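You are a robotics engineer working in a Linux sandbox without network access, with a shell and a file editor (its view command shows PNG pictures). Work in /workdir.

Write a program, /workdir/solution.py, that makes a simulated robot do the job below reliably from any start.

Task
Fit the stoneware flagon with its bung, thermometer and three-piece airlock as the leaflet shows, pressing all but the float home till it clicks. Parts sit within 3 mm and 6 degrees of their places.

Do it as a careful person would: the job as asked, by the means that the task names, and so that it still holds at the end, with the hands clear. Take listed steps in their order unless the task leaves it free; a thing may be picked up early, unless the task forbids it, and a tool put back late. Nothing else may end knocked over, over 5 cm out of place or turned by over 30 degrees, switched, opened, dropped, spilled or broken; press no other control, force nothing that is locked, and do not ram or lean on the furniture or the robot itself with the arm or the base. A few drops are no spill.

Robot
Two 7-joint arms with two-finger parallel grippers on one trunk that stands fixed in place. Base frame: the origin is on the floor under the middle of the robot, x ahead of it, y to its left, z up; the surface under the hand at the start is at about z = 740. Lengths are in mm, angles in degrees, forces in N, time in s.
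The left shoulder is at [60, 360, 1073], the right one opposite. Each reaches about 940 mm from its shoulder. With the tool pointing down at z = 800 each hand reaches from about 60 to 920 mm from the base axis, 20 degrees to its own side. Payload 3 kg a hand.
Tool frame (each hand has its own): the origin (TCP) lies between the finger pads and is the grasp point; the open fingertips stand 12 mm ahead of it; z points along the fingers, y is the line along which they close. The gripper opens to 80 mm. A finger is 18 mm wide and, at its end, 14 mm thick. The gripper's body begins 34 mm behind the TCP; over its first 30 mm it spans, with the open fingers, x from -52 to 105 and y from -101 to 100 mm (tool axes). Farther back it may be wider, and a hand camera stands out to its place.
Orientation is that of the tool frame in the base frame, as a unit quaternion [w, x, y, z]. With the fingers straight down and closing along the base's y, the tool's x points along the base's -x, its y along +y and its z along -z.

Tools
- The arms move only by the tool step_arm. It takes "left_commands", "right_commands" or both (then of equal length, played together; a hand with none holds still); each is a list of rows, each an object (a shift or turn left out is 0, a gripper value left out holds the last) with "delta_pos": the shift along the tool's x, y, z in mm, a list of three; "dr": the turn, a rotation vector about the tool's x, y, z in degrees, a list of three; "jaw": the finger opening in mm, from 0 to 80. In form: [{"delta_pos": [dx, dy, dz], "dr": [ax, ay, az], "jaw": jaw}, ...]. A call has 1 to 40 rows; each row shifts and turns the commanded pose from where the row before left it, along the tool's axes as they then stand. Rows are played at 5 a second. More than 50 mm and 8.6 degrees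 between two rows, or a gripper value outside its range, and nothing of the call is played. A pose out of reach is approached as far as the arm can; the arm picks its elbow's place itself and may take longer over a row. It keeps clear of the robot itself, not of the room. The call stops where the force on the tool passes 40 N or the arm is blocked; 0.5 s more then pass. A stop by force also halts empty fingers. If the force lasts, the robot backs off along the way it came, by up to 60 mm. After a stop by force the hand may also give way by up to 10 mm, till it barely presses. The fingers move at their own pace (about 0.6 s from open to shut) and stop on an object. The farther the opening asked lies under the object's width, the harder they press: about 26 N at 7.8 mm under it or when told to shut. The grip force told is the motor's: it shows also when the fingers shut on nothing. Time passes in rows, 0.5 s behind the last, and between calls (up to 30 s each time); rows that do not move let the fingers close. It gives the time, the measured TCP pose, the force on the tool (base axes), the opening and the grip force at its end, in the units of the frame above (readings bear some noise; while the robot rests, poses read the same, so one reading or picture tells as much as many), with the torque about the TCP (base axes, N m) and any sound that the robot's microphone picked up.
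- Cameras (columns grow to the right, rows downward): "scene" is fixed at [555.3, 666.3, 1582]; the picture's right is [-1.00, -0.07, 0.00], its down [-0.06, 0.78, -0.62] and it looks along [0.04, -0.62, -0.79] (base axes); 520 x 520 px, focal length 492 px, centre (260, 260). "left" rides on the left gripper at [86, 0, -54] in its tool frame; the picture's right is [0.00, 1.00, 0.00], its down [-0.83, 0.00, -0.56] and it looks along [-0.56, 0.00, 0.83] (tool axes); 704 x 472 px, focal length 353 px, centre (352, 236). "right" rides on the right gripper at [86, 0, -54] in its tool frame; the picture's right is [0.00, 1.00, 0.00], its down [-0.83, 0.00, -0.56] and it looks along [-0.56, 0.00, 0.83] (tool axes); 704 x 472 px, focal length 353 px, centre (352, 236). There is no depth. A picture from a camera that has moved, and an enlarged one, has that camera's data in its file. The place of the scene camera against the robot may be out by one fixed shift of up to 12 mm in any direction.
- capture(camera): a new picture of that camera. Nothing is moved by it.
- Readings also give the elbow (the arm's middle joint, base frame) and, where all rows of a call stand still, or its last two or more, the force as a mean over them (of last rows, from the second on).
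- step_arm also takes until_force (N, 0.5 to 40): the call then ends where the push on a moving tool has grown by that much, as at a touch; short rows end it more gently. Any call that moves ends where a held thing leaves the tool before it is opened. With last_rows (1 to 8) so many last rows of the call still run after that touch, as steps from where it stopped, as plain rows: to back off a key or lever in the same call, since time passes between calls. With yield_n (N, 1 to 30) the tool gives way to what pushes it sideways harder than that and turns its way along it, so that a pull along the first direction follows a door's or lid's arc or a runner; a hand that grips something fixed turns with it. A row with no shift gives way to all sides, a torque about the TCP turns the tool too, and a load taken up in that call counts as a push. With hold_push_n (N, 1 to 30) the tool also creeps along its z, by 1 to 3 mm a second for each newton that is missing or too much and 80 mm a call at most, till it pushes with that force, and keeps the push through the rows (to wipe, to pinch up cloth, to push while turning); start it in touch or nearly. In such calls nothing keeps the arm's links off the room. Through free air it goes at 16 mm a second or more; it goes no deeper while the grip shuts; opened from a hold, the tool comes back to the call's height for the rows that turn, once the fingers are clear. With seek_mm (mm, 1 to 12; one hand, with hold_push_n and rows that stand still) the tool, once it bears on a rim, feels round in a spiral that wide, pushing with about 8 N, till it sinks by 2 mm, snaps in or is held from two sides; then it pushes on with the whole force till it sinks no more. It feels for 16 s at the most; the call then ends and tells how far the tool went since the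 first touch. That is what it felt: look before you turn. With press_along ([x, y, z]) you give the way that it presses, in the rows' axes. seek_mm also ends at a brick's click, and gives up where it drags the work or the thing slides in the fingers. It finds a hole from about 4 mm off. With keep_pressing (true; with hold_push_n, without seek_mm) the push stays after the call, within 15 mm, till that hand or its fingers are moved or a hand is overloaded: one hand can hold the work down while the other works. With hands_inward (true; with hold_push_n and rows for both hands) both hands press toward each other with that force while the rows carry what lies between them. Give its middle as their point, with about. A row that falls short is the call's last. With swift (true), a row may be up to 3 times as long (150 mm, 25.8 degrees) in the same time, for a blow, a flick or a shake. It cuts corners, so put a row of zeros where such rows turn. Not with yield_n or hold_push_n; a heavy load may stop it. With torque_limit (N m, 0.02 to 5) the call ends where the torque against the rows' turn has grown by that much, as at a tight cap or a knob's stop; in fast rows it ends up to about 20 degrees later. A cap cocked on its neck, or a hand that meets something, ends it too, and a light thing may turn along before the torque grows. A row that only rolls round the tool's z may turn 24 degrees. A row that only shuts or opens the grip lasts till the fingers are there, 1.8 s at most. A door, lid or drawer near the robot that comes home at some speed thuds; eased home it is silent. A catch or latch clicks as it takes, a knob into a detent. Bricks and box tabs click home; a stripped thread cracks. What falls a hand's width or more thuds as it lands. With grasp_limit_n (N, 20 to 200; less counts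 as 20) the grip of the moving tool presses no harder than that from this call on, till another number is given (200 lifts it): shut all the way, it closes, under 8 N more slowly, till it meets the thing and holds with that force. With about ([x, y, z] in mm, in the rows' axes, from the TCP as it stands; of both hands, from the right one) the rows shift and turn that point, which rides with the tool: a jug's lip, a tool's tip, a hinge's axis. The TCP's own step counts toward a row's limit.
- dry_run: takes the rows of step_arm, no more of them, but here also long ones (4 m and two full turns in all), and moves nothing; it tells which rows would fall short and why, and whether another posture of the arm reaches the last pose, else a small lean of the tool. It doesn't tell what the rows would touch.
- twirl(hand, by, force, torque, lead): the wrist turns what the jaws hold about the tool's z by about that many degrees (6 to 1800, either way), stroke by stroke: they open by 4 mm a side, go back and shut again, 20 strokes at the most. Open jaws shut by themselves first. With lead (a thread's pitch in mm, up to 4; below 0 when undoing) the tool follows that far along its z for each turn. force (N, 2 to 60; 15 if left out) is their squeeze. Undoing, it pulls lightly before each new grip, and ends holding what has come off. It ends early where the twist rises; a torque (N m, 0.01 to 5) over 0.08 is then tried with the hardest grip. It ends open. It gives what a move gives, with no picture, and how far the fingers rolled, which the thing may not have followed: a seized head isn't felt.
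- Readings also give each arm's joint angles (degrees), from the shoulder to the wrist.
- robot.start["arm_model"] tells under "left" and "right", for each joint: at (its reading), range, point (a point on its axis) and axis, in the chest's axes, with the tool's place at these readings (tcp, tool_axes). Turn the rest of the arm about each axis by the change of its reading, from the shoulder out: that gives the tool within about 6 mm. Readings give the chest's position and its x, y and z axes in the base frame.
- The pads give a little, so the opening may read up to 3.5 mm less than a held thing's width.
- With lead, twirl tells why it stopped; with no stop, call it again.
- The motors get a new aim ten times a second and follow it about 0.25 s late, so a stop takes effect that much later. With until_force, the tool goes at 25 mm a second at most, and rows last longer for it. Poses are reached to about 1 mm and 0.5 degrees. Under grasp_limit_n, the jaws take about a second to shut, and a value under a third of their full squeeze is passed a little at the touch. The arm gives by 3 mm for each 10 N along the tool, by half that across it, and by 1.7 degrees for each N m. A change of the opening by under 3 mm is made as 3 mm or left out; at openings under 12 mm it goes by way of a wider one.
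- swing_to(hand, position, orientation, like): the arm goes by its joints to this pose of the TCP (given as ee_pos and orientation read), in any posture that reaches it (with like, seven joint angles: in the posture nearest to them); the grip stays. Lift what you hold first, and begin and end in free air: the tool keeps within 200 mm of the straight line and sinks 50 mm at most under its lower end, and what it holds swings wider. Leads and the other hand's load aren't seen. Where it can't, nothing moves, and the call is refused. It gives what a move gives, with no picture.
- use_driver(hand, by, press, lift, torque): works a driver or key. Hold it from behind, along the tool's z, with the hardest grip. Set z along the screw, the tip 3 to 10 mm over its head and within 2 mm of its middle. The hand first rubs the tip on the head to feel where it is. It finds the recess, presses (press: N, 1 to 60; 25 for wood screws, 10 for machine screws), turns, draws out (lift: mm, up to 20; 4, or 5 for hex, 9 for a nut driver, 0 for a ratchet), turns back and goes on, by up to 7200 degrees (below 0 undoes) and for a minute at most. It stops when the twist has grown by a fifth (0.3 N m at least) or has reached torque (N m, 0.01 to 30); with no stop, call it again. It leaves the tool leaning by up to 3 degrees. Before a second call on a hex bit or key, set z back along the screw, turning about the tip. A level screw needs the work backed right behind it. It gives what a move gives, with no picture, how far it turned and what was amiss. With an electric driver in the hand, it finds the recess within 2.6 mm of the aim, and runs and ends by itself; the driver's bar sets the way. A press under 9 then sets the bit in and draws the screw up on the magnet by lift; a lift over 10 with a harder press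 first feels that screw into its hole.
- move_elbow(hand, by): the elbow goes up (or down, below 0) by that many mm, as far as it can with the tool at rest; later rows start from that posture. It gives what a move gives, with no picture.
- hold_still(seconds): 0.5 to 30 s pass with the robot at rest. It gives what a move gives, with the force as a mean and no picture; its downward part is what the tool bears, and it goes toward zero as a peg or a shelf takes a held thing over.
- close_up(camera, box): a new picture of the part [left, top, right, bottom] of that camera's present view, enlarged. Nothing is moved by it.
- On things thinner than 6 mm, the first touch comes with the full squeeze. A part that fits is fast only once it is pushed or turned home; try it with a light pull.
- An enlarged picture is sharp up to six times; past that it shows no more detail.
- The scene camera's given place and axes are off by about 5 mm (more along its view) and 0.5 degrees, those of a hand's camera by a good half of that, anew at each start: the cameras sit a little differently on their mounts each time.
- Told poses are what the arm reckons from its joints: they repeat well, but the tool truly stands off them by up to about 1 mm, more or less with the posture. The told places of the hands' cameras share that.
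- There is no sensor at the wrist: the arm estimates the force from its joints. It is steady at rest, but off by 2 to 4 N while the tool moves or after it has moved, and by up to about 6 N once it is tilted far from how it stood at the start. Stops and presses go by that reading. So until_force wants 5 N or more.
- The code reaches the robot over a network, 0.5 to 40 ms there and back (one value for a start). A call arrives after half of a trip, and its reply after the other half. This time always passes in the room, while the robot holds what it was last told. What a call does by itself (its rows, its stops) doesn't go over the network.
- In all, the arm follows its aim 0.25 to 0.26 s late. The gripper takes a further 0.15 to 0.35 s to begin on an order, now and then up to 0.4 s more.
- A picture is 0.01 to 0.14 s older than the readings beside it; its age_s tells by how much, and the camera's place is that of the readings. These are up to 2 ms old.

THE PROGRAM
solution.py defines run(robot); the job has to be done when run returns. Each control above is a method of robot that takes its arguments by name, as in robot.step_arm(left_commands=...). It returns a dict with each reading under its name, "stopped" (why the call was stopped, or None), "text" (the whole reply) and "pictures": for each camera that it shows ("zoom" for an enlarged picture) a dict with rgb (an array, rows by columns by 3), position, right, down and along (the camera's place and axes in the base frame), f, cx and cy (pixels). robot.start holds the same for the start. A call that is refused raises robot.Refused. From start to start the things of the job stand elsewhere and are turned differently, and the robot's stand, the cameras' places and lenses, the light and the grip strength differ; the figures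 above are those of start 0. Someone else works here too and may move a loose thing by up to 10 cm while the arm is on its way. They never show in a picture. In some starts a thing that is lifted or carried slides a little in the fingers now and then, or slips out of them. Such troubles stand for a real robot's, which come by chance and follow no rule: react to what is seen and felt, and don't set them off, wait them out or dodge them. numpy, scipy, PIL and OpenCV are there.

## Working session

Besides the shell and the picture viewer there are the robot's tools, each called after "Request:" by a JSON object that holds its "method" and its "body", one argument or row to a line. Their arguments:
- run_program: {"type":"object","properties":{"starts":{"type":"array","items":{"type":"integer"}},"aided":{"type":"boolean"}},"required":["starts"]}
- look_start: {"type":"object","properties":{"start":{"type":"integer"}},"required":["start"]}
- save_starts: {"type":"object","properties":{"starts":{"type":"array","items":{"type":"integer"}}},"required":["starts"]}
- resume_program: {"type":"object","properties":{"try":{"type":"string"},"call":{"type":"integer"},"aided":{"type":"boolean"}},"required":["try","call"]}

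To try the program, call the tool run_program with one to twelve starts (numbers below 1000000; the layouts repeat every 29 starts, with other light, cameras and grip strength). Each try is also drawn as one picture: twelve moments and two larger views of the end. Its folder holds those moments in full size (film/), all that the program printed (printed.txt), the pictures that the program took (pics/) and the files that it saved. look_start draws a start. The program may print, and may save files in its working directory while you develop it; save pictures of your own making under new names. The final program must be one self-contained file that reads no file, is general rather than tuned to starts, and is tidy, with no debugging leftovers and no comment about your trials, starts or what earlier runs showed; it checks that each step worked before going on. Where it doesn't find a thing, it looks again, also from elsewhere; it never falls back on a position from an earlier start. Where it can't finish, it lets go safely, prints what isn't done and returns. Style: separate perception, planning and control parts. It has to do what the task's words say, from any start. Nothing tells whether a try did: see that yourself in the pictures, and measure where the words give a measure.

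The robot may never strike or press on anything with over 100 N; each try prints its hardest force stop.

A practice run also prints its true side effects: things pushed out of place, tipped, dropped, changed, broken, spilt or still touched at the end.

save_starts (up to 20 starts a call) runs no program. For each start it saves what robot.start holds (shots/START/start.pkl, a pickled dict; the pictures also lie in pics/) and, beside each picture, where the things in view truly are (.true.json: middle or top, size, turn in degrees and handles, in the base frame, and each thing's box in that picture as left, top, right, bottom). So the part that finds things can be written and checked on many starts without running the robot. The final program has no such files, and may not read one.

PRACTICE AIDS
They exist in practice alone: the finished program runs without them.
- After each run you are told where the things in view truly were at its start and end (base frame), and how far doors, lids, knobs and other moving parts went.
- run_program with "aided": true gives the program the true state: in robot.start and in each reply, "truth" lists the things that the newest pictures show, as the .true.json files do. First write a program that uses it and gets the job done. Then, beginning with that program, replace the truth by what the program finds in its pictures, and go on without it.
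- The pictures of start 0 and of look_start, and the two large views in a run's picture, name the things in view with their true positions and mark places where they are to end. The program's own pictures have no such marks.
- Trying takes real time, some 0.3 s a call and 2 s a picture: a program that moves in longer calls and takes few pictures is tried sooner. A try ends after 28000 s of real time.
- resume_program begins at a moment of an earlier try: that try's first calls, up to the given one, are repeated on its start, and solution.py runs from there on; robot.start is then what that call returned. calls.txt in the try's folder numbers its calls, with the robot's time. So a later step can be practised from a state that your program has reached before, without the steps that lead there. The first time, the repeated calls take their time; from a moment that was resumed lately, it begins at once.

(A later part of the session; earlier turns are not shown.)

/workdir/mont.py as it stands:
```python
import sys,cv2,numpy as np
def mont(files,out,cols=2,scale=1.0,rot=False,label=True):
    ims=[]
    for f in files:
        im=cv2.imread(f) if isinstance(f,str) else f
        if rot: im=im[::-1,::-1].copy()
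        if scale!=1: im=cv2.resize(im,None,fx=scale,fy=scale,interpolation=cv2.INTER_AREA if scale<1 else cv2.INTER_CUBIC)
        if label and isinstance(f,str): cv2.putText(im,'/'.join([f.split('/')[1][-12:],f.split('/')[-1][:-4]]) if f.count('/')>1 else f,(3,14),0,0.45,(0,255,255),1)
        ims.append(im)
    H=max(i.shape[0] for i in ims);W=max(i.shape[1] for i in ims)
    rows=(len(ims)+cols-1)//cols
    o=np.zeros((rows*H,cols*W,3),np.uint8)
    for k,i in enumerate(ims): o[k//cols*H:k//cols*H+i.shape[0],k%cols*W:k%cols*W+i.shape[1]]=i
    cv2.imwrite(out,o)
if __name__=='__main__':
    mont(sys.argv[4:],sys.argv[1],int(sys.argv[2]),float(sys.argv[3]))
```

```bash
cd /workdir && sed -n 740,1165p solution.py
```

```text
def middle(name, pose):
    return carry(pose, SHAPES[name].centre)


class Scene:
    """What is known of the table top: the poses of the things, and the walls behind and beside it."""

    WAYS = np.array([heading(degrees) for degrees in range(-85, 275, 5)])
    WALLS = slice(0, 21)    # the ways in which a wall may stand at the table's edge

    def __init__(self):
        self.poses = {}     # of the things that no hand holds
        self.lost = {}      # where things that are being searched for were last seen
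        self.grips = {}     # hand: (part, its pose in the tool frame)
        self.fitted = []    # the parts that are home
        self.handled = set()    # the parts that have been gripped; they may since have fallen anywhere
        self.hole_line = X  # from the fitted bung's big hole to its small one
        self.table_extents = np.full(len(self.WAYS), -np.inf)

    def solids(self, but=()):
        return [(SHAPES[name], pose) for name, pose in self.poses.items() if name not in but]

    def obstacles(self, but=()):
        return [(SHAPES[name], pose) for name, pose in {**self.lost, **self.poses}.items() if name not in but]

    def holder(self, name):
        return next((hand for hand, grip in self.grips.items() if grip[0] == name), None)

    def missing(self):
        return [name for name in LOOKS if name not in self.poses and name not in self.fitted and not self.holder(name)]

    def group(self, name):
        """The things that move with this one."""
        return [name] + (self.fitted if name == "flagon" else [])

    def assembly(self):
        return Stack([(SHAPES[name], inverse(self.poses["flagon"]) @ self.poses[name]) for name in self.fitted])

    def forget(self, name):
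        self.lost.update({member: self.poses.pop(member) for member in self.group(name) if member in self.poses})

    def place(self, name, pose):
        if name == "flagon":
            pose = make_pose([*pose[:2, 3], TABLE_Z], axes_along(Z, self.hole_line))
        for member in self.group(name):
            self.poses[member] = pose if member == name else self.seat(member)
            self.lost.pop(member, None)

    def turn_holes(self, hole_line):
        self.hole_line = hole_line
        self.place("flagon", self.poses["flagon"])

    def off_seat(self, name):
        """How far a part stands beside its seat and above it, and how far it leans."""
        pose = self.poses[name]
        offset = middle(name, pose) - middle(name, self.seat(name))
        return float(np.hypot(*offset[:2])), float(offset[2]), lean_of(pose)

    def seat(self, name):
        fitting = FITTINGS[name]
        return self.poses[fitting.host] @ make_pose(fitting.seat)

    def entrance(self, name):
        return carry(self.seat(name), Z * FITTINGS[name].depth)

    def top(self):
        """The height of the tallest thing but the leaflet."""
        return max([TABLE_Z + SHAPES["flagon"].length]
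                   + [carry(pose, shape.hull())[:, 2].max() for shape, pose in self.obstacles()
                      if shape is not SHAPES["leaflet"]])

    def floor_under(self, point):
        """The height of the table, or of the block, under a hand's fingers at this point."""
        top = TABLE_Z + SHAPES["block"].corners[:, 1].max()
        on_block = "block" in self.poses and point[2] > top and SHAPES["block"].distance(
            into(self.poses["block"], [*point[:2], top])) < 15
        return top if on_block else TABLE_Z

    def edge_gap(self, points, ways=slice(None)):
        """How far within the table's edges the points lie."""
        return (self.table_extents[ways] - points @ self.WAYS[ways].T).min(-1)

    def gap_to_things(self, points, but):
        """For each point, its distance from the nearest thing."""
        return np.min([shape.distance(into(pose, points)) for shape, pose in self.obstacles(but)]
                      + [np.full(len(points), np.inf)], axis=0)

    def widen_table(self, view):
        """The table reaches at least as far as the picture shows its top."""
        green = cv2.erode((view.colour_map("table") > 0.5).astype(np.uint8), np.ones((5, 5)))
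        count, labels = cv2.connectedComponents(green)
        if count > 1:
            rows, columns = np.nonzero(labels == 1 + np.bincount(labels[labels > 0] - 1).argmax())
            points = view.on_level(np.stack([columns, rows], axis=1)[::7], TABLE_Z)
            self.table_extents = np.fmax(self.table_extents, np.fmax.reduce(points @ self.WAYS.T))

    def marked_spots(self, view, name, height, propped):
        """Clusters of places at this height where the picture shows the thing's colour and nothing known."""
        looks = LOOKS[name]
        grid = np.stack(np.meshgrid(np.arange(150, 1200, looks.grain), np.arange(-850, 850, looks.grain),
                                    [height], indexing="ij"), axis=-1)[:, :, 0]
        pixels = view.project(grid)
        marked = view.in_frame(pixels)
        columns, rows = np.round(pixels[marked]).astype(int).T
        marked[marked] = cv2.dilate(view.colour_map(looks.colour), np.ones((3, 3)))[rows, columns] > 0.5
        marked[marked] = self.edge_gap(grid[marked]) > 0
        if propped:
            marked[marked] = self.gap_to_things(grid[marked], [name, "leaflet"]) < SHAPES[name].length + 10
        marked[marked] = ~hidden(view.eye, grid[marked], self.solids(but=self.group(name)) + view.screens, 2.0)
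        count, labels = cv2.connectedComponents(cv2.dilate(marked.astype(np.uint8), np.ones((3, 3))))
        clusters = sorted((grid[marked & (labels == label)] for label in range(1, count)), key=len, reverse=True)
        return [cluster[::1 + len(cluster) // 700] for cluster in clusters[:4 if propped else 8]]

    def stances(self, name, propped):
        """The leans and floor heights at which a thing is searched for: at rest, or borne by other things."""
        if not propped:
            return [(lean, TABLE_Z) for lean in LOOKS[name].rests]
        stances = list(itertools.product(range(0, 181, 15), (TABLE_Z, TABLE_Z + 30)))
        if FITTINGS[name].host in self.poses:
            stances += itertools.product((0, 15, 30, 45, 90, 180), [self.entrance(name)[2] - 8])
        return stances

    def candidates(self, view, name, propped):
        """Poses at which the picture may show the thing, best first, each with its score."""
        shape, looks, found = SHAPES[name], LOOKS[name], []
        others = self.solids(but=[name]) + view.screens
        for lean, floor in self.stances(name, propped):
            yaws = [0] if isinstance(shape, Lathe) and lean % 180 == 0 else range(0, 360, 12 if propped else 8)
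            poses = [resting_pose(name, lean, yaw, floor) for yaw in yaws]
            for spots in self.marked_spots(view, name, carry(poses[0], looks.mark)[2], propped):
                centre = spots.mean(axis=0)
                tried = [shifted(pose, centre * [1, 1, 0]) for pose in poses]
                scores = np.array([match_scores(view, shape, pose, spots - centre, looks.grain, others)
                                   for pose in tried])
                k, spot = np.unravel_index(scores.argmax(), scores.shape)
                found.append((scores[k, spot], shifted(tried[k], spots[spot] - centre)))
        return sorted(found, key=lambda pair: -pair[0])

    def is_plausible(self, view, name, fit):
        """Whether enough of a thing shows to trust its fit, and something bears it."""
        if name not in PARTS:
            return fit.share > LOOKS[name].good
        points = body(name, fit.pose)
        good = LOOKS[name].good if at_rest(name, fit.pose) else 0.58
        gap = self.gap_to_things(np.vstack([points, (points + points.mean(axis=0)) / 2]), [name]).min()
        borne = at_rest(name, fit.pose) or (gap < 15 and points[:, 2].min() > TABLE_Z - 10)
        shown = share_in_view(view, SHAPES[name], fit.pose, self.solids(but=[name]))
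        return borne and shown > 0.55 and fit.share * min(1, shown + 0.1) > good

    def is_gone(self, view, name):
        """Whether the picture shows the thing's place well, but not the thing."""
        shape, pose, others = SHAPES[name], self.poses[name], self.solids(but=[name])
        if share_in_view(view, shape, pose, others) < 0.5:
            return False
        shifts = LOOKS[name].grain * np.array([0 * X, X, -X, Y, -Y])
        return match_scores(view, shape, pose, shifts, LOOKS[name].grain, others + view.screens).max() < 0.15


def better(fit, other):
    """The first fit, unless the other one is clearly better."""
    return other if support(other) > support(fit) + 0.05 * other.count else fit


def bore_shade(view, pose, radius):
    """How much darker than its rim the picture shows the far side of a bore in a part's lower end."""
    radial = np.array([heading(bearing(into(pose, view.eye)) + degrees) for degrees in range(70, 291, 10)])
    rings = carry(pose, [(radius + 0.7) * radial + 0.7 * Z, (radius - 0.7) * radial + 1.5 * Z])
    rim, bore = view.colours_at(view.project(rings), 0.15 * view.pixels_per_mm(pose[:3, 3])).mean(-1) + 10
    return np.median(np.log(rim / bore))


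def has_plain_top(view, shape, pose):
    """Whether the middle of a part's upper end shows one colour, but for an even slope of the light."""
    disc = np.array([share * shape.radius * heading(phi) + shape.length * Z
                     for share in np.arange(1, 5) / 6 for phi in range(0, 360, 20)])
    features = colour_features(view.colours_at(view.project(carry(pose, disc)), 0.4 * view.pixels_per_mm(pose[:3, 3])))
    even = disc @ np.linalg.lstsq(disc, features, rcond=None)[0]
    return np.percentile(np.linalg.norm(features - even, axis=1), 75) < 0.045


def end_for_end(name, pose):
    return pose @ make_pose(2 * BARREL_MIDDLES[name] * Z, turn(X, 180))


def right_way_round(view, name, fit, fit_from, others):
    """Turn the fit of the float or the cap end for end if its near end shows that it is the wrong way round."""
    if name not in BORES:
        return fit
    eye, length = into(fit.pose, view.eye), SHAPES[name].length
    side_on = max(-eye[2], eye[2] - length) < 0.18 * np.linalg.norm(eye)
    if side_on or hidden(view.eye, carry(fit.pose, [Z * length * (eye[2] > 0)]), others, 2.0)[0]:
        return fit
    turned = fit_from(end_for_end(name, fit.pose))
    if eye[2] < 0:
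        return turned if bore_shade(view, fit.pose, BORES[name]) < 0.1 else fit
    return turned if bore_shade(view, turned.pose, BORES[name]) > 0.14 else fit


def fit_loose(view, name, guess, others, propped=False):
    """Fit a thing that no hand holds: at a known height if it rests on the table, else free to all sides."""
    lean = 3.0 if name == "thermometer" or abs(guess[2, 2]) < 0.9 else 0.05
    doubt = (15,) * 6 if propped else (8, 8, 0.05 + lean / 3, lean, lean, 10)

    def fit_from(pose):
        return fit_shape(view, SHAPES[name], pose, doubt, others, (2 if propped else 1.5) * LOOKS[name].grain)

    fit = fit_from(guess)
    if name == "cup":   # only its thin stem tells its ends apart
        return max(fit, fit_from(end_for_end(name, fit.pose)), key=support)
    return right_way_round(view, name, fit, fit_from, others)


def within_pads(name, pose, pad):
    """Whether a part's axis passes near enough to the middle of the pads for them to hold it."""
    local = into(pose, pad)
    return np.linalg.norm(local - Z * np.clip(local[..., 2:], 0, SHAPES[name].length), axis=-1) < 13


def fit_held(view, name, tool, expected, others):
    """Fit a part between the pads, where it may have slid and swung about the line of the grip."""
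    shape, closing, pad = SHAPES[name], tool[:3, 1], carry(tool, Z * PAD_Z)
    slides = np.arange(-24, 25, 2.0)
    shifts = np.array([[x, 0, z] for x in slides for z in slides]) @ tool[:3, :3].T
    guesses = []
    for swing in range(-84, 85, 6):
        pose = nudged(expected, pad, np.append(np.zeros(3), swing * closing))
        scores = match_scores(view, shape, pose, shifts, 1.5, others + view.screens, not shape.spin_period)
        scores = scores * within_pads(name, pose, pad - shifts)
        guesses.append((scores.max(), shifted(pose, shifts[scores.argmax()])))
    guesses.sort(key=lambda pair: -pair[0])

    def fit_from(pose, reach=3.0):
        return fit_shape(view, shape, pose, (0.5, 4, 4, 8, 1.5, 8), others, reach, axes_along(pose[:3, 2], closing))

    steady = better(fit_from(expected, reach=1.0), fit_from(expected))
    fits = [fit_from(pose) for _, pose in guesses[:6]]
    slid = max((fit for fit in fits if within_pads(name, fit.pose, pad)), key=support, default=steady)
    fit = better(steady, slid) if slid.share > 0.6 or steady.share < HELD_SHARE else steady
    return right_way_round(view, name, fit, fit_from, others)


def camera_pose(picture):
    return make_pose(picture["position"], np.transpose([picture["right"], picture["down"], picture["along"]]))


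class Eyes:
    """Takes pictures with the hand cameras and keeps the scene up to date from them."""

    def __init__(self, link, scene):
        self.link, self.scene = link, scene
        pictures = link.reading["pictures"]
        self.mounts = {hand: inverse(link.tool(hand)) @ camera_pose(pictures[hand]) for hand in HANDS}
        self.lenses = {hand: pictures[hand] for hand in HANDS}
        self.gains = {hand: table_gains(pictures[hand]["rgb"]) for hand in HANDS}
        self.corrections = {hand: np.eye(4) for hand in HANDS}
        for hand in HANDS:
            scene.widen_table(self._view(hand, pictures[hand]))

    def _view(self, hand, picture, pose=None):
        tool = self.link.tool(hand)
        screens = finger_solids(tool, self.link.opening(hand))
        if hand in self.scene.grips:
            name, hold = self.scene.grips[hand]
            screens.append((SHAPES[name], tool @ hold))
        pose = camera_pose(picture) if pose is None else pose
        return View(picture, pose @ self.corrections[hand], self.gains[hand], screens, hand)

    def wide(self, hand):
        view = self._view(hand, self.link.call("capture", camera=hand)["pictures"][hand])
        self.scene.widen_table(view)
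        return view

    def zoom(self, hand, points, margin):
        """An enlarged picture of these points and so many mm around them."""
        whole = self._view(hand, self.lenses[hand], self.link.tool(hand) @ self.mounts[hand])
        pixels, border = whole.project(points), margin * whole.pixels_per_mm(points.mean(axis=0))
        low, high = np.clip([pixels.min(axis=0) - border, pixels.max(axis=0) + border], 0, whole.size)
        half = whole.size * np.clip(((high - low) / whole.size).max(), 1 / 6, 1) / 2
        centre = np.clip((low + high) / 2, half, whole.size - half)
        box = np.concatenate([centre - half, centre + half]).tolist()
        return self._view(hand, self.link.call("close_up", camera=hand, box=box)["pictures"]["zoom"])

    def zoom_on(self, hand, name, pose, margin=10):
        return self.zoom(hand, body(name, pose), margin)

    def finger_views(self, hand):
        """A picture of each pad, with the opening at which it was taken."""
        opening = self.link.opening(hand)
        pads = np.split(carry(self.link.tool(hand), finger_edges(opening).points), 2)
        return {self.zoom(hand, pad, 8): opening for pad in pads}

    def calibrate(self, hand, finger_views):
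        """Learn from the look of the fingers how the camera truly sits on the hand."""
        tool, camera = self.link.tool(hand), next(iter(finger_views)).pose
        seen, share, _ = fit_pose(finger_views, lambda view, pose: placed(finger_edges(finger_views[view]), pose),
                                  tool, camera[:3, 3], (3, 3, 3, 0.15, 0.15, 0.15), (7, 5, 3, 2, 1, 0.5, 0.3))
        if share > 0.6:
            self.corrections[hand] = inverse(camera) @ tool @ inverse(seen) @ camera
        return share > 0.6

    def confirm(self, hand, name, leeway=0.0):
        """Measure a thing closely where it is believed to be; False if it isn't there."""
        guess, others = self.scene.poses[name], self.scene.solids(but=[name])
        if name == "flagon" and self.scene.fitted:
            return self.confirm_assembly(hand)
        fit = fit_loose(self.zoom_on(hand, name, guess), name, guess, others, not at_rest(name, guess))
        found = fit.share > LOOKS[name].good - leeway
        if found:
            self.scene.place(name, fit.pose)
        return found

    def confirm_assembly(self, hand):
        """Measure the flagon's place and turn by the parts that stand in it."""
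        stack, guess = self.scene.assembly(), self.scene.poses["flagon"]
        points = carry(guess, stack.hull())
        view = self.zoom(hand, points[points[:, 2] > TABLE_Z + SHAPES["flagon"].length - 1], 8)
        fit = fit_shape(view, stack, guess, (8, 8, 0.05, 0.05, 0.05, 10), self.scene.solids(but=self.scene.fitted), 5.0)
        found = fit.share > 0.45 and fit.count > 60
        if found:
            self.scene.hole_line = fit.pose[:3, 0]
            self.scene.place("flagon", fit.pose)
        return found

    def search(self, view, name, propped=False):
        """Look for a thing all over a picture just taken, and at the likely places more closely."""
        others = self.scene.solids(but=[name])
        guesses = [pose for score, pose in self.scene.candidates(view, name, propped)[:12] if score > 0.35]
        for _ in range(3):
            if not guesses:
                break
            close = self.zoom_on(view.hand, name, guesses[0], margin=25)
            here = [np.linalg.norm(view.project(middle(name, pose)) - view.project(middle(name, guesses[0])))
                    < (SHAPES[name].size + 15) * view.pixels_per_mm(middle(name, pose)) for pose in guesses]
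            fits = [fit_loose(close, name, guess, others, propped) for guess in itertools.compress(guesses, here)]
            fits = [fit for fit in fits if self.scene.is_plausible(view, name, fit)]
            if fits:
                self.scene.place(name, max(fits, key=lambda fit: fit.share).pose)
                return True
            guesses = [guess for guess, near in zip(guesses, here) if not near]
        return False

    def find(self, view, name):
        """Look for a thing on the table, and for a part that may have fallen also in its seat and on other things."""
        if self.search(view, name):
            return True
        return name in self.scene.handled and (self.find_at_seat(view.hand, name) or self.search(view, name, True))

    def take_stock(self, hand):
        """Forget the things that are no longer where they were, and search for all that are missing."""
        view = self.wide(hand)
        for name in LOOKS:
            if name in self.scene.poses and name not in self.scene.fitted and self.scene.is_gone(view, name):
                self.scene.forget(name)
        for name in self.scene.missing():
            self.find(view, name)
        return view

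    def track(self, hand, name):
        """Take stock, and measure one thing closely wherever in the view it now is; False if it isn't found."""
        view = self.take_stock(hand)
        if name not in self.scene.poses:
            return False
        if not self.confirm(hand, name):
            self.scene.forget(name)
            if not (self.find(view, name) and self.confirm(hand, name)):
                self.scene.forget(name)
        return name in self.scene.poses

    def measure_hold(self, hand):
        """Measure how the part lies in the fingers; False if it can't be made out."""
        name, hold = self.scene.grips.pop(hand)
        tool = self.link.tool(hand)
        view = self.zoom_on(hand, name, tool @ hold, margin=16)
        if name == "bung":
            view.unsquash(tool, self.link.opening(hand), 2 * SHAPES[name].radius)
        fit = fit_held(view, name, tool, tool @ hold, self.scene.solids())
        self.scene.grips[hand] = name, inverse(tool) @ fit.pose if fit.share > HELD_SHARE else hold
        return fit.share > HELD_SHARE

    def find_at_seat(self, hand, name):
        """Look for a part upright in its seat, home or not; False if it isn't there."""
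        fitting = FITTINGS[name]
        if fitting.host not in self.scene.poses or (fitting.host in PARTS and fitting.host not in self.scene.fitted):
            return False
        seat, others = self.scene.seat(name), self.scene.solids(but=[name])
        view = self.zoom_on(hand, name, shifted(seat, Z * 4), margin=12)
        heights, doubt, good = np.arange(0, fitting.depth, 4.0), (1.5, 1.5, 1.5, 2, 2, 10), 0.5
        if not fitting.clicks:      # it falls all the way, and only its top shows then
            heights, doubt, good = [0], (1.5, 1.5, 0.1, 0.1, 0.1, 10), 0.3
        fits = [fit_shape(view, SHAPES[name], shifted(seat, Z * height), doubt, others, 3.0) for height in heights]
        fit = max(fits, key=lambda fit: fit.share - 0.008 * abs(fit.pose[2, 3] - seat[2, 3]))
        found = fit.share > good and fit.count > 25
        if not fitting.clicks:      # the empty cup's floor has a like outline, but with the tube standing in it
            found = found and has_plain_top(view, SHAPES[name], fit.pose)
        if found:
            self.scene.place(name, fit.pose)
        return found


# ======================================================================================
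# Planning
# ======================================================================================
# A station is a tool pose whose fingers close along a level line: [x, y, z, yaw, tilt].  At yaw 0
# and tilt 0 the fingers point down with the camera on the robot's side; a tilt raises the camera.

DOWN = np.diag([-1.0, 1.0, -1.0])
SIDE = {"left": 1, "right": -1}
CAMERA = np.array([87.0, 0.0, -54.0])
WRIST_TURNS = (-205.0, 115.0)
UPPER_ARM, FOREARM = 326.6, 392.8
REACH = 716.0       # from the shoulder to the middle of the wrist
# Balls that fill the forearm: how far up from the wrist, how far toward the fork on its inner side, and radius.
FOREARM_BALLS = np.array([(0, -10, 64), (0, 82, 66), (80, 85, 55), (150, 55, 65), (220, 0, 70)], float)
STEEP = 50.0        # from this tilt on, the hand comes in from the side
LEAST_GAP = 1.0
GRIP_WIDTHS = {"bung": 57, "thermometer": 12, "cup": 32, "float": 21, "cap": 38}
LOW_TILTS = (-35, 55)   # the tilts between which the hand can work just above the table

# A way to have a hand at a part: its station, the part's pose in the tool frame, how far short of the usual
# depth the hand stops, how much nearer to the part's tip than usual it grips, the station from which it looks
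# at the place beforehand, and a sweep's push.
Option = namedtuple("Option", "cost hand station hold short slide look push", defaults=(0.0, 0.0, None, None))
```

```bash
cd /workdir && A=runs/051_start290024/pics; B=runs/052_start580001/pics; C=runs/052_start580002/pics; ls $C/*.png | xargs -n1 basename | tr '\n' ' ' | tail -c 900; python3 mont.py v/x.png 5 0.5 $A/247_zoom.png $A/264_zoom.png $A/325_zoom.png $A/329_zoom.png $A/351_zoom.png $B/249_zoom.png $B/264_zoom.png $B/289_zoom.png $B/292_zoom.png $B/318_zoom.png $C/486_zoom.png $C/487_zoom.png $C/491_zoom.png $C/497_zoom.png $C/517_zoom.png
```

```text
m.png 196_zoom.png 210_right.png 211_zoom.png 223_left.png 224_zoom.png 227_zoom.png 229_zoom.png 234_zoom.png 240_left.png 241_zoom.png 242_zoom.png 246_left.png 247_zoom.png 252_zoom.png 268_zoom.png 278_left.png 279_zoom.png 282_zoom.png 285_zoom.png 289_zoom.png 294_left.png 295_zoom.png 296_zoom.png 299_zoom.png 300_zoom.png 312_zoom.png 320_left.png 321_zoom.png 324_zoom.png 326_zoom.png 330_zoom.png 338_left.png 339_zoom.png 350_left.png 351_zoom.png 355_zoom.png 358_zoom.png 375_left.png 376_zoom.png 387_right.png 388_zoom.png 393_zoom.png 395_zoom.png 411_right.png 412_zoom.png 422_right.png 423_zoom.png 427_zoom.png 429_zoom.png 445_right.png 446_zoom.png 457_right.png 458_zoom.png 468_right.png 469_zoom.png 474_zoom.png 476_zoom.png 480_zoom.png 485_right.png 486_zoom.png 487_zoom.png 490_right.png 491_zoom.png 492_zoom.png 496_right.png 497_zoom.png 503_zoom.png 517_zoom.png 
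```

View /workdir/v/x.png

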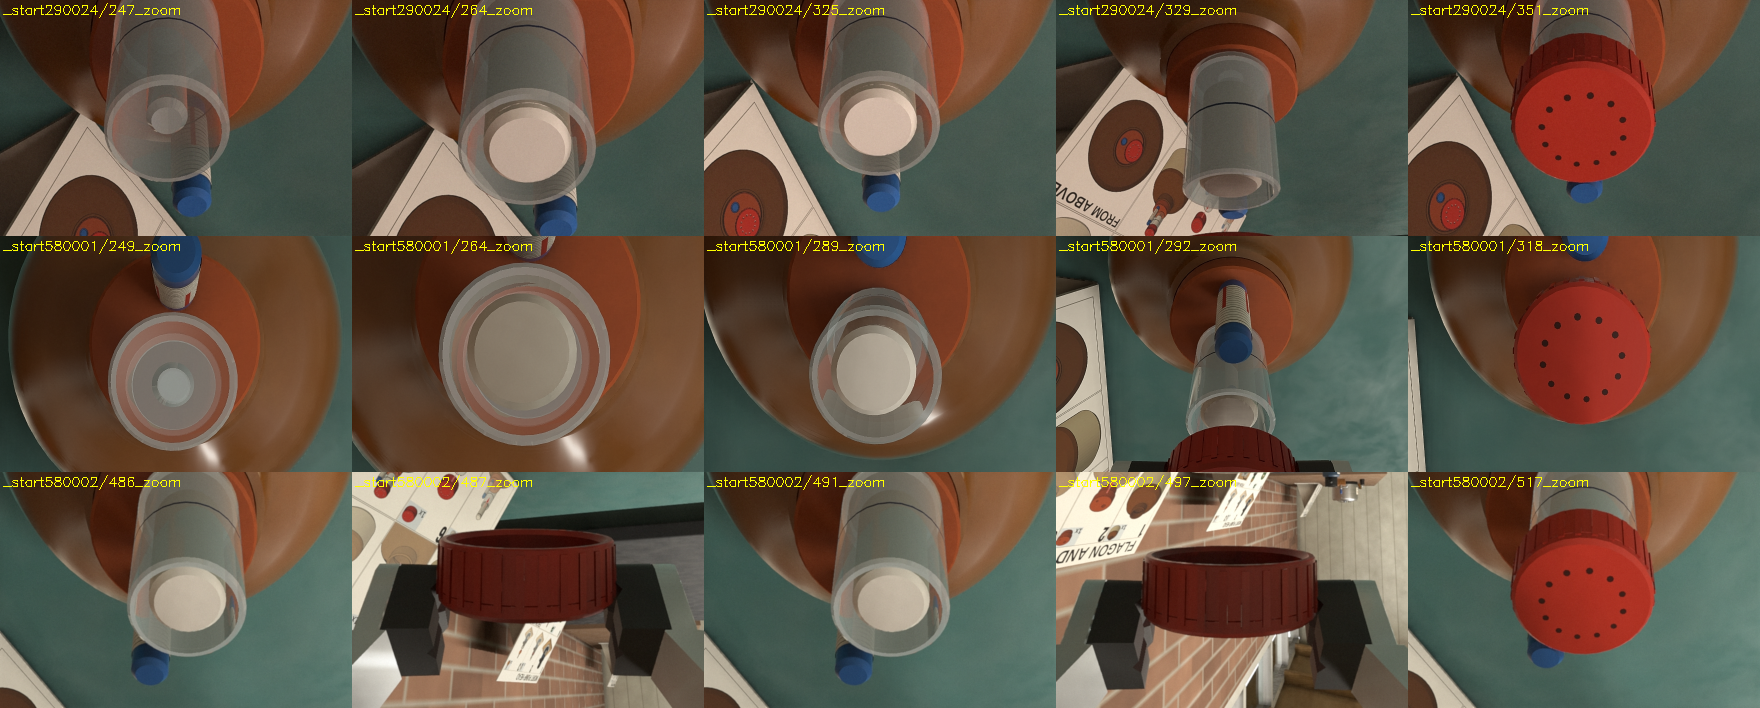

